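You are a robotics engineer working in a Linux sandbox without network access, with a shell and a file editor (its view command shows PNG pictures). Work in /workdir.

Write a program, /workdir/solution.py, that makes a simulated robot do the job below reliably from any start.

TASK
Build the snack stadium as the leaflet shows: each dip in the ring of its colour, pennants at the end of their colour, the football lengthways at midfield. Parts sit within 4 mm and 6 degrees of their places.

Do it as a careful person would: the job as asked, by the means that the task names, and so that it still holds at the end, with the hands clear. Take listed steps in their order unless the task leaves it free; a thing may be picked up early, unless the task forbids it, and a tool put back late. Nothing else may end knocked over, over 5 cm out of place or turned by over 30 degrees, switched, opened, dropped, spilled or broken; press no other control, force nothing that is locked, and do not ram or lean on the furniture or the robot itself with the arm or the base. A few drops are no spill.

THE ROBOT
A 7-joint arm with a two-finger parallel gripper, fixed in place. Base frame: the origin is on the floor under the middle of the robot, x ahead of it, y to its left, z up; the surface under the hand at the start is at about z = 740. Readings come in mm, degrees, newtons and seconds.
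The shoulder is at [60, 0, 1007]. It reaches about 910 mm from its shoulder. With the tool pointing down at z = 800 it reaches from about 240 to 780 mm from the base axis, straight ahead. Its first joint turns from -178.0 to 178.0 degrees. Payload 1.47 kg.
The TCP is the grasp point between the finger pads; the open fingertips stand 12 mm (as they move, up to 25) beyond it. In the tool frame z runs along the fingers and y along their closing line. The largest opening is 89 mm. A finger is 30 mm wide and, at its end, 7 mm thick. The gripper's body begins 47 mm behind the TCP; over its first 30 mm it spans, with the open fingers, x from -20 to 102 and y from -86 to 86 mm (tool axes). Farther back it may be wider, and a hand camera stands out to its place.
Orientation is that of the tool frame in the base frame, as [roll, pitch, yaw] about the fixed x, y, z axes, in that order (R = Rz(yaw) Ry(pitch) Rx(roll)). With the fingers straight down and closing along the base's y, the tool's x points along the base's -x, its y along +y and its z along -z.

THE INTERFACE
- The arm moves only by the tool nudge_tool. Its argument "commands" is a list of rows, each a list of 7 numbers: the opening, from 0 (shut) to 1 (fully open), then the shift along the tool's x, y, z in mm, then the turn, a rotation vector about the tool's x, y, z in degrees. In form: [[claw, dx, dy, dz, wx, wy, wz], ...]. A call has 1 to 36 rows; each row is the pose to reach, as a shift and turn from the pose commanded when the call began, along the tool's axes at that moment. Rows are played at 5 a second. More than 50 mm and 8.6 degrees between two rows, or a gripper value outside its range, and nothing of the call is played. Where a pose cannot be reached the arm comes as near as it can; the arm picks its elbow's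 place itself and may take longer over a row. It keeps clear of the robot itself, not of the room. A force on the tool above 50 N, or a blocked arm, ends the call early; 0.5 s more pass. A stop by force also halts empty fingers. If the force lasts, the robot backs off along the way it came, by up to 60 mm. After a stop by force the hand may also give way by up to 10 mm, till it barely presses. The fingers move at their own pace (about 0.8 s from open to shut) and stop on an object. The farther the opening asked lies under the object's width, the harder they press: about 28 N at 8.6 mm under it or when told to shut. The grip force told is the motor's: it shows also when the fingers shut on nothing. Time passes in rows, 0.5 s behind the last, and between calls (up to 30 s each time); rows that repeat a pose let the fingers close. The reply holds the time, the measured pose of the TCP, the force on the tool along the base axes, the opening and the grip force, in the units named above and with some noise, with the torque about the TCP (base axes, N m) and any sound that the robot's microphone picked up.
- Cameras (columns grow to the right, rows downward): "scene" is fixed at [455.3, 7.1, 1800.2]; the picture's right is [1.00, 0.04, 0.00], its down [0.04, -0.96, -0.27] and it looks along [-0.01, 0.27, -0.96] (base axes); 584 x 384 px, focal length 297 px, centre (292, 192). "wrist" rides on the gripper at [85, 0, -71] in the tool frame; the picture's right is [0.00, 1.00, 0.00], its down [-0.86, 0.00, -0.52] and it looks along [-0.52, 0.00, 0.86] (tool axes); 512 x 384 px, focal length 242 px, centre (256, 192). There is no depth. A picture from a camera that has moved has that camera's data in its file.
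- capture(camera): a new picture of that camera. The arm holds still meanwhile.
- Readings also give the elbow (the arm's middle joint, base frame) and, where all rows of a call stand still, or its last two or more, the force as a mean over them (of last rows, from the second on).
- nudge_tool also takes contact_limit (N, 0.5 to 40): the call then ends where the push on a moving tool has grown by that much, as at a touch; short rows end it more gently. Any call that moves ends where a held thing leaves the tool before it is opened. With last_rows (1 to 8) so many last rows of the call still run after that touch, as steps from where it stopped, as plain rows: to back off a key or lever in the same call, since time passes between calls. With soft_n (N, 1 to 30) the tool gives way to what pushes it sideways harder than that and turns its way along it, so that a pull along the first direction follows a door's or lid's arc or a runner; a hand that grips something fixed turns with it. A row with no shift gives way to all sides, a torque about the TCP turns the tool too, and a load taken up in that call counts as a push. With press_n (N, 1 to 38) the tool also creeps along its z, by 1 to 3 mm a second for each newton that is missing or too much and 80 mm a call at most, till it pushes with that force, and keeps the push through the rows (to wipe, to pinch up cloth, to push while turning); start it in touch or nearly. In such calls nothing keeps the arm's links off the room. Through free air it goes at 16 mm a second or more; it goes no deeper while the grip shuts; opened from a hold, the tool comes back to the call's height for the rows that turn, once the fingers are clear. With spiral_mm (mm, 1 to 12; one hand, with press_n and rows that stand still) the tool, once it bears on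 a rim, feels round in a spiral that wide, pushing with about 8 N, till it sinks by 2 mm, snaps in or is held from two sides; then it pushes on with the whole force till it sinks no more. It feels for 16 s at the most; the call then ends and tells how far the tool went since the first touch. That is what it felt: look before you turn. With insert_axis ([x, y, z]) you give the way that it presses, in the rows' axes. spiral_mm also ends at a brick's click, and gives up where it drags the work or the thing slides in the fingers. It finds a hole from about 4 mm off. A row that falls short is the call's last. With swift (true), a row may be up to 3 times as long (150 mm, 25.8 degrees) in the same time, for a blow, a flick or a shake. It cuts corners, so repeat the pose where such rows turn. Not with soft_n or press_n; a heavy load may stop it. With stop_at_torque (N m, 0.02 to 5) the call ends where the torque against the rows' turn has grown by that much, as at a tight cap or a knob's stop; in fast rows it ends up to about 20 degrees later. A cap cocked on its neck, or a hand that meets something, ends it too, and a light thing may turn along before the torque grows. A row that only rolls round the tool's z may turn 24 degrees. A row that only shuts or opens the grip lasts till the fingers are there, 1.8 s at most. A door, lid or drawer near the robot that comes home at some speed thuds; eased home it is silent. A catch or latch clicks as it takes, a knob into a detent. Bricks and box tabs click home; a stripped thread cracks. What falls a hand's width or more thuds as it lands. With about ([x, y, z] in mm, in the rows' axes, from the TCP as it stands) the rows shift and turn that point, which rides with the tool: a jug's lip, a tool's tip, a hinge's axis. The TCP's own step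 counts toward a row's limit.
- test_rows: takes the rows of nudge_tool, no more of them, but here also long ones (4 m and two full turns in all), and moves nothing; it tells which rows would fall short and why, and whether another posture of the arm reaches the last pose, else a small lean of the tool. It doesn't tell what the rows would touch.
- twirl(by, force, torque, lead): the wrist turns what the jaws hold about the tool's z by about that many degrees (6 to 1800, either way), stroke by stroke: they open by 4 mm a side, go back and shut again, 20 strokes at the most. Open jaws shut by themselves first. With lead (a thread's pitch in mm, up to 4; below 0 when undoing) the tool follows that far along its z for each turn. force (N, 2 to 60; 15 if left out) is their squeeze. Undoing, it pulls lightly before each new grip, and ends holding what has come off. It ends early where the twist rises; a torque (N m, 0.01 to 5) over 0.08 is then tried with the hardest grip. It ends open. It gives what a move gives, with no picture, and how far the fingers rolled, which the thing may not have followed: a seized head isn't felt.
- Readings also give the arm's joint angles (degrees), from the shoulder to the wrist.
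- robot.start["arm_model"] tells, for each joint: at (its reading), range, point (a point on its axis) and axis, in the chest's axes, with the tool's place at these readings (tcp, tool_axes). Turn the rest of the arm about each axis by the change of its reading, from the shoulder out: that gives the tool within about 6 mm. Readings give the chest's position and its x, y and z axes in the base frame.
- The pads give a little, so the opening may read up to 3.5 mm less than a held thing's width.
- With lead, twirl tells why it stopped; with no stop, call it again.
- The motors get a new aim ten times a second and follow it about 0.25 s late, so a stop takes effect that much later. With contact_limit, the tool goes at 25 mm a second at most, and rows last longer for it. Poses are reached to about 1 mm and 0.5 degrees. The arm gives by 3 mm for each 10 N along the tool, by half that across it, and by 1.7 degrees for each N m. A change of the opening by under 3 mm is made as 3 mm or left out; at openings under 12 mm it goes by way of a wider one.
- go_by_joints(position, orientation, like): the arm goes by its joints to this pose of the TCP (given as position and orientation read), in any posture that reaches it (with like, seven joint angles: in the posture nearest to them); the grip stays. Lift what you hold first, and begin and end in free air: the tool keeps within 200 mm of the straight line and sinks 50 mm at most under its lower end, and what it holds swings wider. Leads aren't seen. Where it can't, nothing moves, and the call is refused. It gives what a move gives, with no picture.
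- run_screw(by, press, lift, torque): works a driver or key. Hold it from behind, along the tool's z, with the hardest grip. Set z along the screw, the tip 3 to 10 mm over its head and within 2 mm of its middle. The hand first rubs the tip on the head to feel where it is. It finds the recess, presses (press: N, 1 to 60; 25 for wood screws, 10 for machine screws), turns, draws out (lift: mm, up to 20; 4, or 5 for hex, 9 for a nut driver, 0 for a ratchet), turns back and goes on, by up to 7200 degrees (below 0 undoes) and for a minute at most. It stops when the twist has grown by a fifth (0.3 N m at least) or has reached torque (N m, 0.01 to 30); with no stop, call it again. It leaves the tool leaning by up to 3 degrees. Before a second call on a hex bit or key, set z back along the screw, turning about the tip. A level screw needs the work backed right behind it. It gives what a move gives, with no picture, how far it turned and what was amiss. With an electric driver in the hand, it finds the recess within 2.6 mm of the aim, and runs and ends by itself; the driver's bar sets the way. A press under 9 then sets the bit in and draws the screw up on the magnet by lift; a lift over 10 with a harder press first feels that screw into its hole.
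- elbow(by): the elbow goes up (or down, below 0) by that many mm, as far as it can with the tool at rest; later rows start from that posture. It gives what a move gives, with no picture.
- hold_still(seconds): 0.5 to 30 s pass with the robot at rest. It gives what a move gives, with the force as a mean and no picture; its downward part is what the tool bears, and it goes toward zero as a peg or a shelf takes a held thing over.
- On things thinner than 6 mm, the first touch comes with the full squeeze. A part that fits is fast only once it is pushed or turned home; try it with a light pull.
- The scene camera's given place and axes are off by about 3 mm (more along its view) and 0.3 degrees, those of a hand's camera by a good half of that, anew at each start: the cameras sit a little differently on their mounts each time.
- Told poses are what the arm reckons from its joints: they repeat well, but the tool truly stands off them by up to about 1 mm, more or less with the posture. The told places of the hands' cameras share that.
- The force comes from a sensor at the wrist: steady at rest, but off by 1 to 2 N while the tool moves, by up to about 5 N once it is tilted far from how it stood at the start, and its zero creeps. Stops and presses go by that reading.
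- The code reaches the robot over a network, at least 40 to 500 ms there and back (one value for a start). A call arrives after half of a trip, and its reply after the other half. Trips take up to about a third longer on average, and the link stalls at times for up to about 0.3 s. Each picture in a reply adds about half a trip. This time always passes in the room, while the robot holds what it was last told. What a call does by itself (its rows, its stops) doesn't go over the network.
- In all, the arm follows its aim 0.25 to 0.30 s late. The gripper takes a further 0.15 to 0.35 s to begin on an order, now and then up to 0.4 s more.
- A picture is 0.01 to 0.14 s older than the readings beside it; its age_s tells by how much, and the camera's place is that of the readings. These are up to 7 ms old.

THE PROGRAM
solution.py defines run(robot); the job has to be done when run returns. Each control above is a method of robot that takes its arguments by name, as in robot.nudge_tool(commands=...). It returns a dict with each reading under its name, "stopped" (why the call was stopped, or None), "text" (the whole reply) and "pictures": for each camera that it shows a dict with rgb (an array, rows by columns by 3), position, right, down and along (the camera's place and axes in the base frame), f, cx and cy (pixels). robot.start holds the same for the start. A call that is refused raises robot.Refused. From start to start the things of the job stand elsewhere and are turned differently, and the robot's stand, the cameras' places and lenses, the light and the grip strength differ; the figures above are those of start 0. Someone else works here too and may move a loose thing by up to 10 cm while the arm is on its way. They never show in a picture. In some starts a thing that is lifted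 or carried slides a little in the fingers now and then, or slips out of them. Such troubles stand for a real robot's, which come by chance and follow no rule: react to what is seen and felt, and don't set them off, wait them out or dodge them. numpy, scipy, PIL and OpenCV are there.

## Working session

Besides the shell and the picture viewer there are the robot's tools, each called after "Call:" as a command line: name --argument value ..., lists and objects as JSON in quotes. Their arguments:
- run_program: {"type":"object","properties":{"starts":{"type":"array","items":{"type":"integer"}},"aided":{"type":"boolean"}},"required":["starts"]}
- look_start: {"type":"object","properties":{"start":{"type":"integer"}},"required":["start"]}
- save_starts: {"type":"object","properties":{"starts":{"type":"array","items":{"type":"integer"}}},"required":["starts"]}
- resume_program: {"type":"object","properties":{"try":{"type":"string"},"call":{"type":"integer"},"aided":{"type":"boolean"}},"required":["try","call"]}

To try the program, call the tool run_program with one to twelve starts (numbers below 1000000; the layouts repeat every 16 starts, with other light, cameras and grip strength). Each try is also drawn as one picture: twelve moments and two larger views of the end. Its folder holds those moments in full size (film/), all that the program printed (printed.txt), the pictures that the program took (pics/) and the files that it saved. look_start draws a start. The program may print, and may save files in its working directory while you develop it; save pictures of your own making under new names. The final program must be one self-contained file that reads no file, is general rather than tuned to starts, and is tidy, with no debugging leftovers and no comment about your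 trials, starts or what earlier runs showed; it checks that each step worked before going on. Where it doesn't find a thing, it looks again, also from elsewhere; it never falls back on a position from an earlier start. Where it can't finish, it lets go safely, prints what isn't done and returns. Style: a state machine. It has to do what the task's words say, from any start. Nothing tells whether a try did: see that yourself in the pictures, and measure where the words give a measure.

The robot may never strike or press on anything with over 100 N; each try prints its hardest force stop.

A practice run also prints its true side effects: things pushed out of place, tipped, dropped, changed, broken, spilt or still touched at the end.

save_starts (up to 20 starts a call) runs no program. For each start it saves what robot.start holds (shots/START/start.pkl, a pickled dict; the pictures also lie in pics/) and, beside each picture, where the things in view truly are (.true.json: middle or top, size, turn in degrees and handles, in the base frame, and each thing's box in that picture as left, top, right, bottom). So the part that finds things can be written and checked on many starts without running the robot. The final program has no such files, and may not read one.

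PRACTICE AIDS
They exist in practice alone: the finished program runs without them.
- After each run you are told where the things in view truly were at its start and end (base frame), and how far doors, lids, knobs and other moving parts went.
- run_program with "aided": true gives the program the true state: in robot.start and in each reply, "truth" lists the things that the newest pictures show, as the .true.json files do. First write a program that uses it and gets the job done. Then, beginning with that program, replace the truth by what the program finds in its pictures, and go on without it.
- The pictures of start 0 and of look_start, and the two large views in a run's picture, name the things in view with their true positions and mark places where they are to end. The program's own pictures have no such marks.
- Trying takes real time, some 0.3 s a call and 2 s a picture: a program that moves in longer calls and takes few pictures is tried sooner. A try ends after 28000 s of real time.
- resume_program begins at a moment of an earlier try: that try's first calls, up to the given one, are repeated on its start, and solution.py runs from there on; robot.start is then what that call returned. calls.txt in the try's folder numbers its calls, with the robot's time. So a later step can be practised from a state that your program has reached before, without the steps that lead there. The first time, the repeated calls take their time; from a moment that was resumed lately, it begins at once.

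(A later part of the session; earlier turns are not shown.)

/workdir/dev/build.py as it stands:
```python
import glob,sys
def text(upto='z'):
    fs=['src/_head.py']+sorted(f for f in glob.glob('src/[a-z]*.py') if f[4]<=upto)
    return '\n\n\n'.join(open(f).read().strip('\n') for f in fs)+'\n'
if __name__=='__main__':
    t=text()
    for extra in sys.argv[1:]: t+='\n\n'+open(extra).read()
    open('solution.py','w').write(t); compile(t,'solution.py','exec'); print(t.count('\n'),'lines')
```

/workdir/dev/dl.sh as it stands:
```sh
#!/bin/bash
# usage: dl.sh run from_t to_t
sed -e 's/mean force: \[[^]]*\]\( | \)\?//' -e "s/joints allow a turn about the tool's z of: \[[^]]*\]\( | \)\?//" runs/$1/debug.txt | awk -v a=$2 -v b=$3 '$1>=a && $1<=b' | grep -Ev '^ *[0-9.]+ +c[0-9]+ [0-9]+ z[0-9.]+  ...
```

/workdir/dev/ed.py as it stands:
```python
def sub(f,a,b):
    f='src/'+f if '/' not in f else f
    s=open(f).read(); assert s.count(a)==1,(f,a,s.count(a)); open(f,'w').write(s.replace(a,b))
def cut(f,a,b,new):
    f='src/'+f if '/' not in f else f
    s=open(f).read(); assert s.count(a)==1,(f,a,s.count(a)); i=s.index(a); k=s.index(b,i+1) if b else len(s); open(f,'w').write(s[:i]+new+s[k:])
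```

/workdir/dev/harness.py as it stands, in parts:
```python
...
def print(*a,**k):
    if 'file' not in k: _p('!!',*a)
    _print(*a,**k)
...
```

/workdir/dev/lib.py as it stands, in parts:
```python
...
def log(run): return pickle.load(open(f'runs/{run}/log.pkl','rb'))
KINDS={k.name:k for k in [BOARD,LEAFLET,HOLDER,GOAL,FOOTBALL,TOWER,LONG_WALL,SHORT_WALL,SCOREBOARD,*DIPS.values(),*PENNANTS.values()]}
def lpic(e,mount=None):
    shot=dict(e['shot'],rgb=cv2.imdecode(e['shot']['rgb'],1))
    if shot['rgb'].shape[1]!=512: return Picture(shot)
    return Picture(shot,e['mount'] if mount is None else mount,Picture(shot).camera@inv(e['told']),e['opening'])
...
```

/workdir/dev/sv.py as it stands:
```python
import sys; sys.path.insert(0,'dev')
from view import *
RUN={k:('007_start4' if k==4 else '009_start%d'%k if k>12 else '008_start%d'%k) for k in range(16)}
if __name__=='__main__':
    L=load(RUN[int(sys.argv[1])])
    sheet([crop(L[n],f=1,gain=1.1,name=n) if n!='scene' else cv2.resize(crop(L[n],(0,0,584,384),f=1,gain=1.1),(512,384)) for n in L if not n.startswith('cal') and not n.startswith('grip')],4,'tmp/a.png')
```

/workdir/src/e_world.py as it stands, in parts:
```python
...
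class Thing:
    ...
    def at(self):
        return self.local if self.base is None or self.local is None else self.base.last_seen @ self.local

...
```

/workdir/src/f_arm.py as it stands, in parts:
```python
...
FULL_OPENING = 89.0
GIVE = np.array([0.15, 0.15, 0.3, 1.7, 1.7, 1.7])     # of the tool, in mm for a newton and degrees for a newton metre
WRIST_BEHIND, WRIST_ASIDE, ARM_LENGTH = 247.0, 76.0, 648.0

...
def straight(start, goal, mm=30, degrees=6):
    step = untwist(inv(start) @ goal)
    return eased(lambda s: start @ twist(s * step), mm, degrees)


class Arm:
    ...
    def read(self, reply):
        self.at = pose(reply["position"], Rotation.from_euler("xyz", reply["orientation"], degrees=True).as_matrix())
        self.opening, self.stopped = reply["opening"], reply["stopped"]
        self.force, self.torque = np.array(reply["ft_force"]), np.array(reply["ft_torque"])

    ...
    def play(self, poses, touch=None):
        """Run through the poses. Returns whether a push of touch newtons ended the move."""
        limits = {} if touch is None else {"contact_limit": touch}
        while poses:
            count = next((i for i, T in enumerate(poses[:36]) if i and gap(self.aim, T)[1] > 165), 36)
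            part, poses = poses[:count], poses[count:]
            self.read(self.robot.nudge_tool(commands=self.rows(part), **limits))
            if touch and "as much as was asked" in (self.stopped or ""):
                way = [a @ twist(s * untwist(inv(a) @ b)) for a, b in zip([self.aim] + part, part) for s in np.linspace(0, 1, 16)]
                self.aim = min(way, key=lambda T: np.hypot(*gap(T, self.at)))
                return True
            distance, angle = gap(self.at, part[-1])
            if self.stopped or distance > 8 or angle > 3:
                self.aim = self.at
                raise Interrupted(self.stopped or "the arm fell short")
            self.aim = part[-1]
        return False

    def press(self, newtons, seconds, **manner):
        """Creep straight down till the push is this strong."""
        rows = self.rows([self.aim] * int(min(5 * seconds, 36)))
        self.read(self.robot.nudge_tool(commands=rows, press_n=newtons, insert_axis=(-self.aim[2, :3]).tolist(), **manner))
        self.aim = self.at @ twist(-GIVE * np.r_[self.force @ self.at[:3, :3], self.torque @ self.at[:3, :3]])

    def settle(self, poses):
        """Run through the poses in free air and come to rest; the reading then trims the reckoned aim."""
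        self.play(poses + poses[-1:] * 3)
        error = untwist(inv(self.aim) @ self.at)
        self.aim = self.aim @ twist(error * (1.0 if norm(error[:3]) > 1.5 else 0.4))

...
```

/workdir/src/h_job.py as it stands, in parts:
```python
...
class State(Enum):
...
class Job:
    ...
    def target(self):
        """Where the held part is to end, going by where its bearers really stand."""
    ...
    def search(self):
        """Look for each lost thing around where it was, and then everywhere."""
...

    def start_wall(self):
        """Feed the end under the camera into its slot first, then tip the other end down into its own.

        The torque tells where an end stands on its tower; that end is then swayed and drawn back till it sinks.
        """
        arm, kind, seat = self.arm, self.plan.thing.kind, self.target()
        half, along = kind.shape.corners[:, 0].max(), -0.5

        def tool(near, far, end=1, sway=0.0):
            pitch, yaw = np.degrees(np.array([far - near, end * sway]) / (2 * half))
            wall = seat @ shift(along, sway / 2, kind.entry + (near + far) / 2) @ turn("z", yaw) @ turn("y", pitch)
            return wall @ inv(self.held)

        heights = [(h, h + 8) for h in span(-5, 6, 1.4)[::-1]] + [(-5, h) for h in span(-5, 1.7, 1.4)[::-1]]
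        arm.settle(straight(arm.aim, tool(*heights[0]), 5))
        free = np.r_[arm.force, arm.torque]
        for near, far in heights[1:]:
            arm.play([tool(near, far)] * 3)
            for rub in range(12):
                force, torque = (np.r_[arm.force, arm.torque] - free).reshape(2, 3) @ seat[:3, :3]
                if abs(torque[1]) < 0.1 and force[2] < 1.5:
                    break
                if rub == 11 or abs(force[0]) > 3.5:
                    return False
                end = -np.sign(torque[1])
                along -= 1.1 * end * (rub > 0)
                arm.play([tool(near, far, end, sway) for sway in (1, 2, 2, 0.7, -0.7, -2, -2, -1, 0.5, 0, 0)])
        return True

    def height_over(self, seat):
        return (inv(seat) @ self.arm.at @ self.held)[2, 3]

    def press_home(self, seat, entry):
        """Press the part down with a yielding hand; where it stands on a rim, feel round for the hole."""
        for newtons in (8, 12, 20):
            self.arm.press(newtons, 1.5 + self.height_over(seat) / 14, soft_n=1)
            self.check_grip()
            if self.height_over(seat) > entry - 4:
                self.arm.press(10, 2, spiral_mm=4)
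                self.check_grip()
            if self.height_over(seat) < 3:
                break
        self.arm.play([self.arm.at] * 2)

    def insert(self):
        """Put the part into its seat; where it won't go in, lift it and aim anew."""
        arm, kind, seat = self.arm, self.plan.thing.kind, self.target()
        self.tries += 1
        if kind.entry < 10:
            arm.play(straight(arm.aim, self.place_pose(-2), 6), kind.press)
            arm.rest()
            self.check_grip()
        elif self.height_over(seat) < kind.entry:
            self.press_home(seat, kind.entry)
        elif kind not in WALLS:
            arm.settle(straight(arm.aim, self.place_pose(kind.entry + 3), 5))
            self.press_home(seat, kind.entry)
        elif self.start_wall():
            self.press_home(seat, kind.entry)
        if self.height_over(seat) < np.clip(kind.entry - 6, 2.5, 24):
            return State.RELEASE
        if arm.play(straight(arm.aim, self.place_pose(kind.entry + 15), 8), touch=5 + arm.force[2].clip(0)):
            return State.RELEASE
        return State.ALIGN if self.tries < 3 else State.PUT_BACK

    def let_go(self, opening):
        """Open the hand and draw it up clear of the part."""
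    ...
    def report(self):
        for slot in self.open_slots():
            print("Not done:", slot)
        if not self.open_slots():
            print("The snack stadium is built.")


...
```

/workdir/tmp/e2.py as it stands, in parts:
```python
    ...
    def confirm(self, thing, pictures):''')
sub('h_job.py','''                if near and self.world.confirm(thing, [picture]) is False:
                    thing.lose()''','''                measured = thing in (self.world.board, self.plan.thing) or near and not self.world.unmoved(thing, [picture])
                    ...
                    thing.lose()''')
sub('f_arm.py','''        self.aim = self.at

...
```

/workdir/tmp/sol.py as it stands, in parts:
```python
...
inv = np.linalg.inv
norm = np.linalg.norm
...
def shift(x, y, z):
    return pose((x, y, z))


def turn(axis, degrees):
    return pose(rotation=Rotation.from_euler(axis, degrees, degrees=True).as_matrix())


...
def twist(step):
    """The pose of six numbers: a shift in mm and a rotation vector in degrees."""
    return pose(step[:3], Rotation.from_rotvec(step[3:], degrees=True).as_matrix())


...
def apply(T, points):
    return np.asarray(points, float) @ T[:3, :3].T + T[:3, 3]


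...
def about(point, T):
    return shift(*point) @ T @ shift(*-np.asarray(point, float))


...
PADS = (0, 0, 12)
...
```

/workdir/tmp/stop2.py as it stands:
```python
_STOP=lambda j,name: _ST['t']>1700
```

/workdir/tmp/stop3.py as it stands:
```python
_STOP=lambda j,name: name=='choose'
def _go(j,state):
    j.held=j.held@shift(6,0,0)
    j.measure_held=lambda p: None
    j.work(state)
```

```bash
cd /workdir; dev/dl.sh 022_start0 0 2000 | grep -v "pic \|fit board\|fit tower" | cut -c1-150 | head -90
```

```text
   0.0 ALIGN call 294
 647.5 INSERT call 298
 649.5    c299 4  [-1.35  0.48 84.79  0.03  2.42 -0.08] F[-0.21 -0.07 -0.4 ] M[-0.   -0.03 -0.  ] w6.1 g27 
 650.8    c300 3  [-0.65 -0.09 83.69  0.03  2.42 -0.08] F[-0.14  0.14 -0.5 ] M[-0.04 -0.02  0.  ] w6.1 g27 
 652.2    c301 3  [-0.65 -0.09 82.59  0.03  2.42 -0.08] F[-0.07  0.07 -0.5 ] M[-0.03  0.    0.  ] w6.1 g28 
 653.5    c302 3  [-0.66 -0.09 81.69  0.03  2.42 -0.08] F[ 0.07  0.07 -0.3 ] M[-0.01  0.01  0.  ] w6.1 g27 
 654.8    c303 3  [-0.67 -0.09 79.49  0.03  2.42 -0.08] F[-0.07  0.07 -0.3 ] M[-0.02 -0.01  0.01] w6.1 g27 
 656.2    c304 3  [-0.68  0.06 78.39  0.03  2.42 -0.08] F[-0.   0.  -0.3] M[-0.01  0.01  0.01] w6.1 g27 
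 657.5    c305 3  [-0.61 -0.01 76.89  0.03  2.42 -0.08] F[ 0.21  0.21 -0.5 ] M[-0.04  0.03 -0.01] w6.1 g27 
 658.9    c306 3  [-0.34 -0.01 75.79  0.03  2.42 -0.08] F[-0.07 -0.07 -0.3 ] M[ 0.   -0.01  0.01] w6.1 g27 
 660.2    c307 3  [-0.41  0.34 74.89  0.03  2.42 -0.08] F[-0.07 -0.07 -0.4 ] M[ 0.01 -0.01  0.01] w6.1 g27 
 661.6    c308 3  [-1.33 -0.29 73.54 -0.36  2.02 -0.08] F[-0.07 -0.07 -0.5 ] M[ 0.   -0.    0.01] w6.1 g28 
 662.9    c309 3  [-1.05 -0.01 73.09  0.03  1.62 -0.08] F[-0.   0.  -0.6] M[-0.01  0.01  0.01] w6.1 g27 
 664.3    c310 3  [-0.94 -0.58 72.68 -0.36  1.52  0.02] F[ 0.64 -0.07  1.5 ] M[-0.02  0.15  0.02] w6.1 g27 
 667.2    c311 11  [-0.69 -0.4  72.64  0.13  1.22 -0.06] F[-0.   0.  -0.2] M[-0.01  0.03  0.  ] w6.1 g27 
 668.6    c312 3  [-1.68  0.27 72.15 -0.17  1.22 -0.03] F[0.01 0.14 2.4 ] M[ 0.    0.28 -0.01] w6.1 g28 
 671.5    c313 11  [-1.57  0.75 72.12  0.22  0.92  0.07] F[-0.21 -0.21  0.6 ] M[-0.01  0.11  0.02] w6.1 g27 
 674.5    c314 11  [ 0.24 -0.01 72.1   0.03  0.82 -0.08] F[-0.   0.  -0.2] M[-0.01  0.05  0.  ] w6.1 g27 
 675.8    c315 3  [ 0.24 -0.28 72.1   0.03  0.82 -0.18] F[-0.06  0.07  2.7 ] M[ 0.02  0.36 -0.01] w6.1 g27 
 678.8    c316 11  [-0.86 -0.62 71.89 -0.07  0.72 -0.01] F[-0.13 -0.71  2.  ] M[-0.08  0.28  0.08] w6.1 g28 
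 681.7    c317 11  [ 0.94 -1.21 71.47 -0.07  0.62  0.19] F[ 0.79 -0.78  2.2 ] M[-0.09  0.26  0.1 ] w6.1 g27 
 684.7    c318 11  [ 2.32 -0.54 71.08 -0.07  0.72 -0.11] F[-0.21  0.07 -0.2 ] M[-0.01  0.02  0.  ] w6.1 g28 
 686.0    c319 3  [ 2.22  0.05 71.45 -0.16  0.42 -0.03] F[ 1.15 -0.43  2.69] M[-0.02  0.28  0.05] w6.1 g28 
 689.0    c320 11  [ 1.48 -0.33 70.64  0.03  0.32  0.32] F[-0.21  0.21  0.2 ] M[-0.02  0.09 -0.01] w6.1 g27 
 692.0    c321 11  [ 3.57  0.05 70.6   0.03  0.02 -0.08] F[0.   0.14 0.  ] M[-0.03  0.03  0.  ] w6.1 g27 
 699.1    c322 32 pr8so1 [-4.37 -0.45 38.23 -0.06 10.32 -0.1 ] F[2.28 0.27 2.99] M[0.01 0.36 0.  ] w6.1 g27 
 704.0    c323 21 pr12so1 [-2.67 -0.24 27.8   0.22  9.12  0.06] F[-0.85  0.77 12.11] M[-0.03  0.26  0.01] w6.1 g27 
 708.2    c324 17 pr20so1 [-1.06 -0.59 26.76  0.03  7.32  0.02] F[ 0.18  0.06 19.  ] M[-0.05  0.12 -0.01] w6.1 g28 
 709.3    c325 2  [-1.2  -0.48 26.76  0.13  7.32  0.04] F[ 4.71 -1.29  8.97] M[-0.1  -0.07  0.01] w6.1 g27 
 713.1    c326 13 co14.0 [-4.23  1.81 83.37  0.42  1.22  0.12] F[ 0.07  0.07 -0.4 ] M[-0.01  0.01  0.  ] w6.1 g27 
 713.1 ALIGN call 326
 716.0 INSERT call 330
 718.3    c331 6  [ 0.36 -0.86 84.01 -0.07  1.74  0.07] F[ 0.07  0.07 -0.6 ] M[-0.02  0.02  0.  ] w6.1 g27 
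 719.7    c332 3  [-0.26 -0.72 83.3  -0.07  2.44  0.07] F[ 0.14 -0.   -0.7 ] M[-0.01  0.01  0.01] w6.1 g28 
 721.0    c333 3  [-0.76  0.06 81.91 -0.07  2.44  0.07] F[ 0.07 -0.07 -0.6 ] M[0.   0.03 0.01] w6.1 g28 
 722.4    c334 3  [-0.55 -0.3  80.81 -0.07  2.44  0.07] F[ 0.07 -0.07 -0.6 ] M[-0.01  0.02  0.01] w6.1 g27 
 723.7    c335 3  [-0.56 -0.3  79.61 -0.07  2.44  0.07] F[ 0.14 -0.   -0.4 ] M[-0.01  0.01  0.  ] w6.1 g28 
 725.1    c336 3  [-0.57 -0.3  77.91 -0.07  2.44  0.07] F[ 0.07  0.07 -0.4 ] M[-0.01  0.01  0.  ] w6.1 g27 
 726.4    c337 3  [-0.72 -0.01 76.81 -0.07  2.44  0.07] F[ 0.07  0.07 -0.5 ] M[-0.03  0.01  0.  ] w6.1 g27 
 727.8    c338 3  [-0.51 -0.22 75.61 -0.07  2.44  0.07] F[-0.07  0.07 -0.5 ] M[-0.02 -0.01  0.  ] w6.1 g27 
 729.1    c339 3  [-0.45 -0.01 74.21 -0.07  2.44  0.07] F[ 0.14 -0.   -0.4 ] M[-0.01  0.02  0.  ] w6.1 g27 
 730.4    c340 3  [ 0.16 -0.01 73.01 -0.07  1.74  0.07] F[ 0.07  0.21 -0.3 ] M[-0.04  0.02  0.  ] w6.1 g27 
 731.8    c341 3  [ 0.09  0.06 72.92 -0.07  1.74  0.07] F[ 0.14  0.14 -0.5 ] M[-0.03  0.01  0.  ] w6.1 g28 
 733.1    c342 3  [-0.72 -0.07 71.74 -0.07  1.04  0.07] F[ 0.14  0.14 -0.3 ] M[-0.02  0.04  0.01] w6.1 g27 
 734.5    c343 3  [-0.72 -0.07 71.74 -0.07  1.04  0.07] F[-0.14 -0.14 -0.4 ] M[ 0.01 -0.01  0.01] w6.1 g27 
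 735.8    c344 3  [-0.04 -0.04 70.57  0.03  0.34  0.1 ] F[-0.   0.  -0.5] M[-0.01  0.01  0.  ] w6.1 g27 
 737.2    c345 3  [-0.04 -0.04 70.57  0.03  0.34  0.1 ] F[-0.   0.  -0.6] M[0.   0.01 0.  ] w6.1 g28 
 744.3    c346 32 pr8so1 [-2.96 -0.81 25.85  0.03  4.04  0.1 ] F[-3.41  0.08  9.42] M[ 0.03 -0.19  0.02] w6.1 g27 
 748.3    c347 16 pr12so1 [-2.14 -0.93 25.31  0.03  3.14 -0.  ] F[-0.7   0.77 11.7 ] M[-0.03  0.32 -0.03] w6.1 g27 
 752.2    c348 16 pr20so1 [-1.38 -0.76 24.91 -0.07  2.44  0.07] F[-0.51  0.49 20.6 ] M[0.01 0.18 0.  ] w6.1 g27 
 753.4    c349 2  [-2.76 -0.62 25.13 -0.07  2.54  0.07] F[ 5.28 -0.87  8.67] M[-0.08  0.08  0.  ] w6.1 g27 
 757.2    c350 13 co13.7 [-5.35  1.35 83.56  0.32  0.94  0.07] F[-0.    0.28 -0.5 ] M[-0.06  0.01 -0.01] w6.1 g27 
 757.2 !! Interrupted in INSERT: the arm fell short
 757.2 RECOVER call 350
 760.7 PUT_BACK call 352
 766.9    c353 27  z932.2 F[0.0, 0.1, -0.5] M[-0.02, 0.0, 0.0] w6.1 g26 
 770.4    c355 12  z850.1 F[0.3, 0.0, -0.5] M[-0.02, 0.04, 0.03] w6.1 g27 
 772.3    c356 9 co4 z832.0 F[-0.1, 0.2, 0.6] M[-0.02, -0.07, -0.02] w6.1 g27 stopped in row 6: TOUCH
 776.1    c357 15 pr8so1 z827.5 F[-1.4, -1.0, 5.3] M[0.1, -0.21, -0.02] w6.1 g27 
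 779.4    c358 13 pr12so1 z815.0 F[-1.7, -0.3, 6.3] M[0.27, -0.29, 0.05] w6.1 g27 
 782.0    c359 9 pr20so1 z802.4 F[0.1, -0.6, 18.0] M[0.19, -0.28, 0.16] w6.1 g27 
 783.1    c360 2  z802.4 F[0.6, 4.4, 10.7] M[0.28, -0.1, -0.04] w6.1 g27 
 785.5    c361 4  z802.4 F[0.0, 0.1, -0.1] M[-0.03, 0.0, 0.0] w19.8 g0 
 788.3    c362 10  z853.2 F[0.1, 0.3, 0.0] M[-0.05, 0.01, -0.01] w19.8 g0 
 788.3 !! Interrupted in PUT_BACK: the arm fell short
 788.3 RECOVER call 362
 792.0 !! Not done: the long wall at (0, 110) on the board
 792.0 !! Not done: the long wall at (0, -110) on the board
 792.0 !! Not done: the short wall at (150, 0) on the board
 792.0 !! Not done: the short wall at (-150, 0) on the board
 792.0 !! Not done: the scoreboard at (0, 110) on the board
 792.0 !! Not done: the blue pennant at (-150, 110) on the board
 792.0 !! Not done: the orange pennant at (150, 110) on the board
 792.0 !! Not done: the orange pennant at (150, -110) on the board
 792.0 !! Not done: the blue pennant at (-150, -110) on the board
```

```bash
cd /workdir; cat > tmp/e3.py <<'EOF'
from ed import *
sub('f_arm.py','''        self.aim = self.at @ twist(-GIVE * np.r_[self.force @ self.at[:3, :3], self.torque @ self.at[:3, :3]])
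''','''        self.aim = self.at
''')
cut('f_arm.py','GIVE = np','WRIST_BEHIND, WRIST_ASIDE, ARM','')
sub('h_job.py','''        self.arm.play([self.arm.at] * 2)''','''        self.arm.press(3, 1.6, soft_n=1)''')
cut('h_job.py','    def start_wall(self','    def height_over(','''    def start_wall(self):
        """Feed the end under the camera into its slot, push it home there, and tip the other end into its own.

        An end that lands on its tower shows in the torque, and the wall's place in the hand is corrected by it.
        """
        arm, kind, seat = self.arm, self.plan.thing.kind, self.target()
        half = kind.shape.corners[:, 0].max()

        def tool(near, far, along, end=1, sway=0.0):
            pitch, yaw = np.degrees(np.array([far - near, end * sway]) / (2 * half))
            wall = seat @ shift(along, sway / 2, kind.entry + (near + far) / 2) @ turn("z", yaw) @ turn("y", pitch)
            return wall @ inv(self.held)

        stages = [((6, 15, -2), (-6, 3, -2), 1), ((-6, 3, 1.1), (-6, -6, 1.1), -1), ((-6, -6, 0.3), (-14, -14, 0.3), -1)]
        arm.settle(straight(arm.aim, tool(*stages[0][0]), 5))
        free = np.r_[arm.force, arm.torque]
        sways = min(1 + 0.3 * self.tries, 2.2) * np.sin(np.arange(26) * np.pi / 3) * (np.arange(26) < 18)
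        for start, goal, end in stages:
            way = [tool(*place, end, sway) for place, sway in zip(np.linspace(start, goal, len(sways)), sways)]
            jammed = arm.play(straight(arm.aim, way[0], 1) + way + way[-1:], touch=7)
            force, torque = (np.r_[arm.force, arm.torque] - free).reshape(2, 3) @ seat[:3, :3]
            if jammed:
                self.held = self.held @ shift(2, 0, 0)
                return False
            if abs(torque[1]) > 0.2 and force[2] > 1.3:
                end = -np.sign(torque[1])
                corner, pads = apply(inv(seat) @ arm.at @ self.held, (end * half, 0, 0)), apply(inv(self.held), PADS)
                pivot = np.degrees((corner[2] - kind.entry + 0.5) / (corner[0] - pads[0]))
                self.held = self.held @ about(pads, turn("y", pivot)) @ shift(2.5 * end, 0, 0)
                return False
        return True

''')
sub('h_job.py','''        return State.ALIGN if self.tries < 3 else State.PUT_BACK

    def let_go''','''        return State.ALIGN if self.tries < 6 else State.PUT_BACK

    def let_go''')
EOF
PYTHONPATH=dev python tmp/e3.py && python dev/resume.py 015_start0 294 tmp/stop3.py
```

```text
resume align 294
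```

Call:
resume_program --try "015_start0" --call 294 --aided true

```text
start 0: the program ran to its end; ended at 703 s after 21 calls; force stops 0; side effects: none; picture: runs/023_start0/film.png
truly, at the start (base frame, mm): stadium field middle [363.0, 322.0, 761.0], turned -45.0 degrees; corner tower middle [128.0, 437.0, 778.0], turned -80.0 degrees; corner tower middle [226.0, 529.0, 778.0], turned -32.0 degrees; corner tower middle [502.0, 532.0, 778.0], turned 21.0 degrees; corner tower middle [356.0, 610.0, 778.0], turned -23.0 degrees; long stadium wall middle [174.0, 572.0, 777.0], turned 41.0 degrees; long stadium wall middle [148.0, 602.0, 777.0], turned 41.0 degrees; short stadium wall middle [121.0, 632.0, 777.0], turned 41.0 degrees; short stadium wall middle [95.0, 662.0, 777.0], turned 41.0 degrees; salsa dip middle [512.0, 170.0, 758.0], turned -45.0 degrees; guacamole dip middle [463.0, 105.0, 758.0], turned -74.0 degrees; queso dip middle [604.0, 77.0, 758.0], turned -42.0 degrees; sour cream dip middle [508.0, 19.0, 758.0], turned -41.0 degrees; goal post middle [765.0, 302.0, 792.0], turned -16.0 degrees; goal post middle [617.0, 332.0, 792.0], turned -180.0 degrees; scoreboard middle [617.0, 151.0, 767.0], turned 131.0 degrees
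truly, at the end (base frame, mm): stadium field middle [363.0, 322.0, 761.0], turned -45.0 degrees; corner tower middle [334.0, 506.0, 789.0], turned -135.0 degrees; corner tower middle [547.0, 295.0, 789.0], turned -45.0 degrees; corner tower middle [179.0, 349.0, 789.0], turned 45.0 degrees; corner tower middle [392.0, 139.0, 789.0], turned -45.0 degrees; long stadium wall middle [174.0, 572.0, 777.0], turned 41.0 degrees; long stadium wall middle [148.0, 602.0, 777.0], turned 41.0 degrees; short stadium wall middle [121.0, 632.0, 777.0], turned 41.0 degrees; short stadium wall middle [469.0, 216.0, 781.0], turned 45.0 degrees; salsa dip middle [371.0, 418.0, 770.0], turned 46.0 degrees; guacamole dip middle [460.0, 332.0, 770.0], turned -43.0 degrees; queso dip middle [268.0, 313.0, 770.0], turned -24.0 degrees; sour cream dip middle [356.0, 227.0, 770.0], turned -10.0 degrees; goal post middle [283.0, 401.0, 804.0], turned -45.0 degrees; goal post middle [444.0, 243.0, 804.0], turned 135.0 degrees; scoreboard middle [617.0, 151.0, 767.0], turned 131.0 degrees
Not done: the long wall at (0, 110) on the board
Not done: the long wall at (0, -110) on the board
Not done: the short wall at (-150, 0) on the board
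Not done: the scoreboard at (0, 110) on the board
Not done: the blue pennant at (-150, 110) on the board
Not done: the orange pennant at (150, 110) on the board
Not done: the orange pennant at (150, -110) on the board
Not done: the blue pennant at (-150, -110) on the board
```

```bash
cd /workdir; dev/dl.sh 023_start0 0 2000 | grep -v "pic \|fit board\|fit tower\|Not done" | cut -c1-150 | head -60
```

```text
   0.0 ALIGN call 294
 647.5 INSERT call 298
 649.4    c299 4  [-2.38 -0.19 85.42 -0.01  2.74  0.2 ] F[-0.07 -0.07 -0.3 ] M[-0.01 -0.01  0.01] w6.1 g27 
 655.8    c300 28 co7 [-2.24  0.19 73.62  0.1   2.74 -0.27] F[-0.22 -0.21 -0.4 ] M[ 0.02 -0.02  0.02] w6.1 g27 
 663.0    c301 32 co7 [-0.23  0.13 70.35 -0.01  0.54 -0.1 ] F[ 1.15 -0.    2.29] M[ 0.02  0.25 -0.02] w6.1 g28 
 664.7    c302 4 co7.3 [ 0.18 -0.29 89.79 -0.01 -0.02 -0.2 ] F[ 0.07 -0.07 -0.5 ] M[ 0.01  0.01 -0.  ] w6.1 g27 
 664.7 ALIGN call 302
 667.6 INSERT call 306
 669.5    c307 4  [-2.26 -0.49 85.4  -0.21  2.69 -0.25] F[-0.07 -0.07 -0.4 ] M[-0.01 -0.01  0.01] w6.1 g27 
 675.9    c308 28 co7 [-2.11  0.3  73.3  -0.12  2.69  0.27] F[-0.   -0.14 -0.2 ] M[ 0.    0.01 -0.  ] w6.1 g27 
 683.0    c309 32 co7 [ 1.26 -0.38 69.48 -0.01 -0.01  0.4 ] F[ 0.28  0.14 -0.2 ] M[ 0.01  0.02 -0.01] w6.1 g27 
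 689.6    c310 29 co7 [ 1.18 -0.19 61.27 -0.02 -0.11 -0.  ] F[ 2.62 -0.36  0.58] M[-0.04 -0.04  0.05] w6.1 g27 
 696.1    c311 29 pr8so1 [ 2.33  0.17 -0.35  0.08 -0.21  0.03] F[-0.1   0.43  6.9 ] M[-0.02 -0.42  0.02] w6.1 g28 
 698.5    c312 8 pr3so1 [ 1.68  0.42  0.78 -0.11  0.79 -0.23] F[ 1.43 -0.    2.99] M[ 0.05 -0.45  0.11] w6.1 g27 
 698.5 RELEASE call 312
 700.4    c313 4  z811.6 F[-0.2, -0.2, 0.2] M[0.01, -0.04, 0.0] w25.9 g0 
 703.0    c314 9  z866.4 F[-0.2, -0.1, -0.2] M[0.0, -0.04, -0.01] w25.9 g0 
 703.0 VERIFY call 314
 703.0      fit short wall s1.00 p0.76 n163 [-0.97  0.34  0.02 -0.01  0.04 -0.11]
 703.0    placed short wall [-1.06  0.47  0.02 -0.01  0.04 -0.15] OK
```

```bash
cd /workdir; python dev/build.py dev/harness.py tmp/stop2.py; cat > tmp/sum.py <<'EOF'
import sys,re,glob; sys.path.insert(0,'dev')
from lib import *
# per run: events, true in-hand deviations
for run in sorted(glob.glob('runs/'+sys.argv[1]+'*'),key=lambda r:int(r.split('start')[1])):
    run=run[5:]; T=open(f'runs/{run}/debug.txt').read().split('\n'); print('==',run,T[-2][:60]); cur=''
    for l in T:
        if ' on the board cost' in l: cur=l.split('the ')[1].split(' on')[0]
        if re.search('!! |SLID|BAD|SEARCH|PUT_BACK|SURVEY call [1-9]|REORIENT',l) and 'Not done' not in l and 'is built' not in l or re.search(r'lost \[.+\]',l) and 'board' not in l and len(l)<150: print('  ',cur,'|',re.sub(' +',' ',l)[:130])
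    ins=[l for l in T if 'INSERT call' in l]; print('   inserts',len(ins),'spirals',sum('sp4' in l for l in T),'final',max([tuple(map(float,re.findall(r'[\d.]+',l.split('[')[1]))) for l in T if '   final' in l] or [0]))
    try: L=log(run)
    except Exception: continue
    for i,e in enumerate(L):
        if e['held'] is not None and e['truth']:
            n=e['things'][e['cur']][0]; p=lpic(e); W=p.tool@e['held']; m=(W@KINDS[n].shape.middle)[:3,3]
            c=[t for t in e['truth'] if n.split()[-1] in t['name'] and norm(t['centre']-m)<40]
            if c:
                t=min(c,key=lambda t:norm(t['centre']-m)); d=(t['centre']-m)@p.tool[:3,:3]; tl=np.degrees(np.arccos(W[2,2].clip(-1,1)))
                if norm(d)>3.5 or abs(t.get('tilt',0)-tl)>2.5: print('   true in hand: pic',i,'t',e['t'],n,d.round(1),'tilt',t.get('tilt'),'vs %.1f'%tl)
EOF
python tmp/sum.py 021_start4
```

```text
1616 lines
== 021_start4 1017.4 !! The snack stadium is built.
   goal post at (-113, 0) |  299.9 held s0.28 n155 [ 1.71 -0.15 -0.84 0. 0.15 -0.12] SLID [-4.02 -0.25 10.92 0.03 0.23 -0.07]
   goal post at (-113, 0) |  305.8 held s0.59 n177 [-0.44 -0.1 0.94 0.01 1.07 0.11] SLID [ 2.89 -0.23 -4.48 0.12 0.65 -0.03]
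   football at (0, 0) |  383.4 held s0.85 n45 [-0.19 -0.1 0.28 2.31 -0.39 -0.23] SLID [-0.19 -0.1 0.28 2.31 -0.39 -0.23]
   inserts 20 spirals 0 final (2.2, 0.3)
   true in hand: pic 43 t 299.9 goal post [-0.9 -1.1  6. ] tilt 1 vs 0.4
   true in hand: pic 44 t 305.8 goal post [ 3.3 -1.  -4.9] tilt 1 vs 0.6
```

Call:
run_program --starts '[5,6,7,8,10,11]' --aided true

```text
start 5: the program ran to its end; ended at 1412 s after 579 calls; force stops 0; side effects: none; picture: runs/024_start5/film.png
truly, at the start (base frame, mm): stadium field middle [308.0, 364.0, 761.0], turned -45.0 degrees; corner tower middle [44.0, 457.0, 778.0], turned 93.0 degrees; corner tower middle [115.0, 489.0, 778.0], turned -43.0 degrees; corner tower middle [220.0, 574.0, 778.0], turned 120.0 degrees; corner tower middle [345.0, 587.0, 778.0], turned -77.0 degrees; long stadium wall middle [143.0, 632.0, 777.0], turned 43.0 degrees; long stadium wall middle [116.0, 661.0, 777.0], turned 43.0 degrees; short stadium wall middle [89.0, 690.0, 777.0], turned 43.0 degrees; short stadium wall middle [61.0, 719.0, 777.0], turned 43.0 degrees; salsa dip middle [458.0, 193.0, 758.0], turned 21.0 degrees; guacamole dip middle [381.0, 133.0, 758.0], turned -35.0 degrees; queso dip middle [558.0, 133.0, 758.0], turned 38.0 degrees; sour cream dip middle [495.0, 82.0, 758.0], turned -75.0 degrees; goal post middle [449.0, 485.0, 792.0], turned 10.0 degrees; goal post middle [569.0, 371.0, 792.0], turned 137.0 degrees; scoreboard middle [655.0, 80.0, 767.0], turned -30.0 degrees
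truly, at the end (base frame, mm): stadium field middle [308.0, 364.0, 761.0], turned -45.0 degrees; corner tower middle [336.0, 180.0, 789.0], turned 45.0 degrees; corner tower middle [491.0, 336.0, 789.0], turned -45.0 degrees; corner tower middle [280.0, 548.0, 789.0], turned 135.0 degrees; corner tower middle [124.0, 392.0, 789.0], turned -46.0 degrees; long stadium wall middle [230.0, 286.0, 781.0], turned 135.0 degrees; long stadium wall middle [386.0, 442.0, 781.0], turned 135.0 degrees; short stadium wall middle [202.0, 470.0, 781.0], turned 45.0 degrees; short stadium wall middle [414.0, 259.0, 781.0], turned 45.0 degrees; salsa dip middle [317.0, 461.0, 770.0], turned 83.0 degrees; guacamole dip middle [405.0, 373.0, 770.0], turned 43.0 degrees; queso dip middle [212.0, 356.0, 770.0], turned 97.0 degrees; sour cream dip middle [299.0, 268.0, 770.0], turned -36.0 degrees; goal post middle [228.0, 444.0, 804.0], turned -45.0 degrees; goal post middle [387.0, 284.0, 804.0], turned 135.0 degrees; scoreboard middle [385.0, 442.0, 823.0], turned 135.0 degrees
Interrupted in GRASP: the orange pennant is not in the hand
Not done: the orange pennant at (150, 110) on the board

start 6: the program ran to its end; ended at 1192 s after 560 calls; force stops 0; side effects: none; picture: runs/024_start6/film.png
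truly, at the start (base frame, mm): stadium field middle [449.0, 364.0, 761.0], turned -45.0 degrees; corner tower middle [54.0, 574.0, 778.0], turned 52.0 degrees; corner tower middle [257.0, 483.0, 778.0], turned 130.0 degrees; corner tower middle [494.0, 610.0, 778.0], turned 171.0 degrees; corner tower middle [330.0, 554.0, 778.0], turned 1.0 degrees; long stadium wall middle [256.0, 572.0, 777.0], turned 42.0 degrees; long stadium wall middle [229.0, 601.0, 777.0], turned 42.0 degrees; short stadium wall middle [202.0, 631.0, 777.0], turned 42.0 degrees; short stadium wall middle [175.0, 660.0, 777.0], turned 42.0 degrees; salsa dip middle [602.0, 172.0, 758.0], turned -44.0 degrees; guacamole dip middle [456.0, 92.0, 758.0], turned -74.0 degrees; queso dip middle [642.0, 99.0, 758.0], turned -32.0 degrees; sour cream dip middle [548.0, 65.0, 758.0], turned -49.0 degrees; goal post middle [831.0, 299.0, 792.0], turned 158.0 degrees; goal post middle [679.0, 306.0, 792.0], turned 136.0 degrees; scoreboard middle [665.0, 186.0, 767.0], turned -46.0 degrees
truly, at the end (base frame, mm): stadium field middle [450.0, 365.0, 761.0], turned -45.0 degrees; corner tower middle [477.0, 181.0, 789.0], turned 44.0 degrees; corner tower middle [267.0, 394.0, 789.0], turned 135.0 degrees; corner tower middle [634.0, 335.0, 789.0], turned 135.0 degrees; corner tower middle [423.0, 549.0, 789.0], turned -45.0 degrees; long stadium wall middle [373.0, 287.0, 781.0], turned -45.0 degrees; long stadium wall middle [529.0, 441.0, 781.0], turned -45.0 degrees; short stadium wall middle [346.0, 472.0, 781.0], turned 45.0 degrees; short stadium wall middle [556.0, 258.0, 781.0], turned 45.0 degrees; salsa dip middle [460.0, 461.0, 770.0], turned -40.0 degrees; guacamole dip middle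 [547.0, 373.0, 770.0], turned -45.0 degrees; queso dip middle [355.0, 356.0, 770.0], turned -63.0 degrees; sour cream dip middle [442.0, 268.0, 770.0], turned -22.0 degrees; goal post middle [529.0, 284.0, 804.0], turned 134.0 degrees; goal post middle [371.0, 445.0, 804.0], turned 134.0 degrees; scoreboard middle [528.0, 442.0, 823.0], turned -45.0 degrees
Not done: the short wall at (150, 0) on the board
Not done: the short wall at (-150, 0) on the board
Not done: the blue pennant at (-150, -110) on the board

start 7: the program ran to its end; ended at 1462 s after 697 calls; force stops 0; side effects: none; picture: runs/024_start7/film.png
truly, at the start (base frame, mm): stadium field middle [548.0, 92.0, 761.0], turned -170.0 degrees; corner tower middle [436.0, 324.0, 778.0], turned -58.0 degrees; corner tower middle [621.0, 300.0, 778.0], turned 41.0 degrees; corner tower middle [512.0, 290.0, 778.0], turned -115.0 degrees; corner tower middle [383.0, 419.0, 778.0], turned 138.0 degrees; long stadium wall middle [566.0, 375.0, 777.0], turned 2.0 degrees; long stadium wall middle [564.0, 415.0, 777.0], turned 2.0 degrees; short stadium wall middle [563.0, 455.0, 777.0], turned 2.0 degrees; short stadium wall middle [562.0, 495.0, 777.0], turned 2.0 degrees; salsa dip middle [487.0, -128.0, 758.0], turned -76.0 degrees; guacamole dip middle [394.0, -122.0, 758.0], turned 0.0 degrees; queso dip middle [493.0, -260.0, 758.0], turned -106.0 degrees; sour cream dip middle [414.0, -238.0, 758.0], turned -162.0 degrees; goal post middle [604.0, -107.0, 792.0], turned -98.0 degrees; goal post middle [690.0, -150.0, 792.0], turned -43.0 degrees; scoreboard middle [829.0, -185.0, 767.0], turned 179.0 degrees
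truly, at the end (base frame, mm): stadium field middle [548.0, 92.0, 761.0], turned -170.0 degrees; corner tower middle [420.0, -43.0, 789.0], turned -169.0 degrees; corner tower middle [676.0, 226.0, 789.0], turned 10.0 degrees; corner tower middle [381.0, 174.0, 789.0], turned -80.0 degrees; corner tower middle [715.0, 10.0, 789.0], turned 11.0 degrees; long stadium wall middle [567.0, -16.0, 781.0], turned 10.0 degrees; long stadium wall middle [529.0, 200.0, 781.0], turned 10.0 degrees; short stadium wall middle [696.0, 117.0, 781.0], turned 100.0 degrees; short stadium wall middle [400.0, 65.0, 781.0], turned 100.0 degrees; salsa dip middle [623.0, 30.0, 770.0], turned -51.0 degrees; guacamole dip middle [501.0, 8.0, 770.0], turned 11.0 degrees; queso dip middle [596.0, 176.0, 770.0], turned -34.0 degrees; sour cream dip middle [474.0, 153.0, 770.0], turned -102.0 degrees; goal post middle [437.0, 73.0, 804.0], turned 10.0 degrees; goal post middle [659.0, 112.0, 804.0], turned 11.0 degrees; scoreboard middle [567.0, -16.0, 823.0], turned -170.0 degrees
Interrupted in GRASP: stopped in row 5: the held thing left the tool; the commanded pose is now the measured one
Interrupted in CARRY: stopped in row 4: the held thing left the tool; the commanded pose is now the measured one
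Interrupted in CARRY: stopped in row 7: the held thing left the tool; the commanded pose is now the measured one
Interrupted in CARRY: row 16 steps farther than a row can; nothing moved
Interrupted in CARRY: row 12 steps farther than a row can; nothing moved
Interrupted in CARRY: row 12 steps farther than a row can; nothing moved
Interrupted in CARRY: row 16 steps farther than a row can; nothing moved
Interrupted in CARRY: row 12 steps farther than a row can; nothing moved
Interrupted in CARRY: row 12 steps farther than a row can; nothing moved
Interrupted in CARRY: row 16 steps farther than a row can; nothing moved
Interrupted in CARRY: row 12 steps farther than a row can; nothing moved
Interrupted in CARRY: row 12 steps farther than a row can; nothing moved
Interrupted in CARRY: row 16 steps farther than a row can; nothing moved
Interrupted in CARRY: row 12 steps farther than a row can; nothing moved
Interrupted in CARRY: row 12 steps farther than a row can; nothing moved
Interrupted in CARRY: row 16 steps farther than a row can; nothing moved
Interrupted in CARRY: row 12 steps farther than a row can; nothing moved
Interrupted in CARRY: row 12 steps farther than a row can; nothing moved
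Interrupted in CARRY: row 16 steps farther than a row can; nothing moved
Interrupted in CARRY: row 12 steps farther than a row can; nothing moved
Not done: the blue pennant at (-150, -110) on the board

start 8: the program ran to its end; ended at 1343 s after 591 calls; force stops 0; side effects: none; picture: runs/024_start8/film.png
truly, at the start (base frame, mm): stadium field middle [335.0, 340.0, 761.0], turned -41.0 degrees; corner tower middle [91.0, 405.0, 778.0], turned 97.0 degrees; corner tower middle [166.0, 481.0, 778.0], turned -52.0 degrees; corner tower middle [360.0, 594.0, 778.0], turned -94.0 degrees; corner tower middle [469.0, 486.0, 778.0], turned 100.0 degrees; long stadium wall middle [161.0, 568.0, 777.0], turned 37.0 degrees; long stadium wall middle [137.0, 600.0, 777.0], turned 37.0 degrees; short stadium wall middle [113.0, 632.0, 777.0], turned 37.0 degrees; short stadium wall middle [89.0, 664.0, 777.0], turned 37.0 degrees; salsa dip middle [501.0, 160.0, 758.0], turned 105.0 degrees; guacamole dip middle [400.0, 61.0, 758.0], turned -74.0 degrees; queso dip middle [545.0, 74.0, 758.0], turned -44.0 degrees; sour cream dip middle [455.0, -3.0, 758.0], turned -127.0 degrees; goal post middle [567.0, 244.0, 792.0], turned 5.0 degrees; goal post middle [658.0, 321.0, 792.0], turned -82.0 degrees; scoreboard middle [627.0, 153.0, 767.0], turned -59.0 degrees
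truly, at the end (base frame, mm): stadium field middle [335.0, 340.0, 761.0], turned -41.0 degrees; corner tower middle [520.0, 323.0, 789.0], turned 49.0 degrees; corner tower middle [374.0, 158.0, 789.0], turned -41.0 degrees; corner tower middle [150.0, 356.0, 789.0], turned -131.0 degrees; corner tower middle [295.0, 521.0, 789.0], turned 139.0 degrees; long stadium wall middle [262.0, 258.0, 781.0], turned 139.0 degrees; long stadium wall middle [408.0, 422.0, 781.0], turned 139.0 degrees; short stadium wall middle [448.0, 241.0, 781.0], turned 49.0 degrees; short stadium wall middle [222.0, 439.0, 781.0], turned 48.0 degrees; salsa dip middle [337.0, 437.0, 770.0], turned 155.0 degrees; guacamole dip middle [430.0, 355.0, 770.0], turned -22.0 degrees; queso dip middle [240.0, 326.0, 770.0], turned 7.0 degrees; sour cream dip middle [332.0, 243.0, 770.0], turned -104.0 degrees; goal post middle [419.0, 265.0, 804.0], turned -41.0 degrees; goal post middle [250.0, 414.0, 804.0], turned -42.0 degrees; scoreboard middle [407.0, 423.0, 823.0], turned 138.0 degrees
Interrupted in GRASP: the blue pennant is not in the hand
Not done: the blue pennant at (-150, -110) on the board

start 10: the program ran to its end; ended at 1243 s after 568 calls; force stops 0; side effects: none; picture: runs/024_start10/film.png
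truly, at the start (base frame, mm): stadium field middle [343.0, 400.0, 761.0], turned -45.0 degrees; corner tower middle [153.0, 502.0, 778.0], turned -34.0 degrees; corner tower middle [155.0, 349.0, 778.0], turned -16.0 degrees; corner tower middle [303.0, 657.0, 778.0], turned 26.0 degrees; corner tower middle [467.0, 559.0, 778.0], turned 14.0 degrees; long stadium wall middle [140.0, 618.0, 777.0], turned 53.0 degrees; long stadium wall middle [108.0, 643.0, 777.0], turned 53.0 degrees; short stadium wall middle [76.0, 667.0, 777.0], turned 53.0 degrees; short stadium wall middle [44.0, 691.0, 777.0], turned 53.0 degrees; salsa dip middle [517.0, 240.0, 758.0], turned -142.0 degrees; guacamole dip middle [419.0, 159.0, 758.0], turned -39.0 degrees; queso dip middle [560.0, 183.0, 758.0], turned -39.0 degrees; sour cream dip middle [515.0, 87.0, 758.0], turned -23.0 degrees; goal post middle [618.0, 434.0, 792.0], turned 154.0 degrees; goal post middle [518.0, 478.0, 792.0], turned 96.0 degrees; scoreboard middle [629.0, 115.0, 767.0], turned 178.0 degrees
truly, at the end (base frame, mm): stadium field middle [343.0, 400.0, 761.0], turned -45.0 degrees; corner tower middle [371.0, 216.0, 789.0], turned -44.0 degrees; corner tower middle [527.0, 371.0, 789.0], turned -45.0 degrees; corner tower middle [315.0, 583.0, 789.0], turned 45.0 degrees; corner tower middle [159.0, 428.0, 789.0], turned 44.0 degrees; long stadium wall middle [265.0, 321.0, 781.0], turned 135.0 degrees; long stadium wall middle [421.0, 477.0, 781.0], turned 135.0 degrees; short stadium wall middle [448.0, 293.0, 781.0], turned 45.0 degrees; short stadium wall middle [237.0, 505.0, 781.0], turned 45.0 degrees; salsa dip middle [352.0, 496.0, 770.0], turned -55.0 degrees; guacamole dip middle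 [439.0, 409.0, 770.0], turned 19.0 degrees; queso dip middle [246.0, 391.0, 770.0], turned -73.0 degrees; sour cream dip middle [335.0, 304.0, 770.0], turned 18.0 degrees; goal post middle [263.0, 479.0, 804.0], turned 135.0 degrees; goal post middle [423.0, 319.0, 804.0], turned 135.0 degrees; scoreboard middle [419.0, 479.0, 823.0], turned -45.0 degrees
The snack stadium is built.

start 11: the program ran to its end; ended at 989 s after 435 calls; force stops 0; side effects: none; picture: runs/024_start11/film.png
truly, at the start (base frame, mm): stadium field middle [404.0, 336.0, 761.0], turned -41.0 degrees; corner tower middle [125.0, 399.0, 778.0], turned -145.0 degrees; corner tower middle [251.0, 508.0, 778.0], turned 88.0 degrees; corner tower middle [488.0, 549.0, 778.0], turned 73.0 degrees; corner tower middle [590.0, 444.0, 778.0], turned 164.0 degrees; long stadium wall middle [173.0, 523.0, 777.0], turned 45.0 degrees; long stadium wall middle [145.0, 551.0, 777.0], turned 45.0 degrees; short stadium wall middle [117.0, 580.0, 777.0], turned 45.0 degrees; short stadium wall middle [89.0, 608.0, 777.0], turned 45.0 degrees; salsa dip middle [541.0, 162.0, 758.0], turned -40.0 degrees; guacamole dip middle [475.0, 77.0, 758.0], turned 141.0 degrees; queso dip middle [612.0, 70.0, 758.0], turned -32.0 degrees; sour cream dip middle [533.0, 16.0, 758.0], turned 63.0 degrees; goal post middle [657.0, 368.0, 792.0], turned 12.0 degrees; goal post middle [647.0, 249.0, 792.0], turned 39.0 degrees; scoreboard middle [751.0, 306.0, 767.0], turned -69.0 degrees
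truly, at the end (base frame, mm): stadium field middle [403.0, 335.0, 761.0], turned -42.0 degrees; corner tower middle [218.0, 352.0, 789.0], turned 135.0 degrees; corner tower middle [364.0, 517.0, 789.0], turned 48.0 degrees; corner tower middle [588.0, 318.0, 789.0], turned 49.0 degrees; corner tower middle [442.0, 153.0, 789.0], turned 139.0 degrees; long stadium wall middle [329.0, 252.0, 781.0], turned -42.0 degrees; long stadium wall middle [476.0, 417.0, 781.0], turned -42.0 degrees; short stadium wall middle [291.0, 434.0, 781.0], turned 49.0 degrees; short stadium wall middle [119.0, 615.0, 767.0], turned 45.0 degrees; salsa dip middle [407.0, 431.0, 770.0], turned 38.0 degrees; guacamole dip middle [499.0, 349.0, 770.0], turned 175.0 degrees; queso dip middle [308.0, 321.0, 770.0], turned -73.0 degrees; sour cream dip middle [401.0, 238.0, 770.0], turned 94.0 degrees; goal post middle [488.0, 260.0, 804.0], turned -41.0 degrees; goal post middle [319.0, 410.0, 804.0], turned 138.0 degrees; scoreboard middle [751.0, 306.0, 767.0], turned -69.0 degrees
Interrupted in CARRY: stopped in row 12: the held thing left the tool; the commanded pose is now the measured one
Interrupted in GRASP: the short wall is not in the hand
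Not done: the short wall at (150, 0) on the board
Not done: the scoreboard at (0, 110) on the board
Not done: the blue pennant at (-150, 110) on the board
Not done: the orange pennant at (150, 110) on the board
Not done: the orange pennant at (150, -110) on the board
Not done: the blue pennant at (-150, -110) on the board
```

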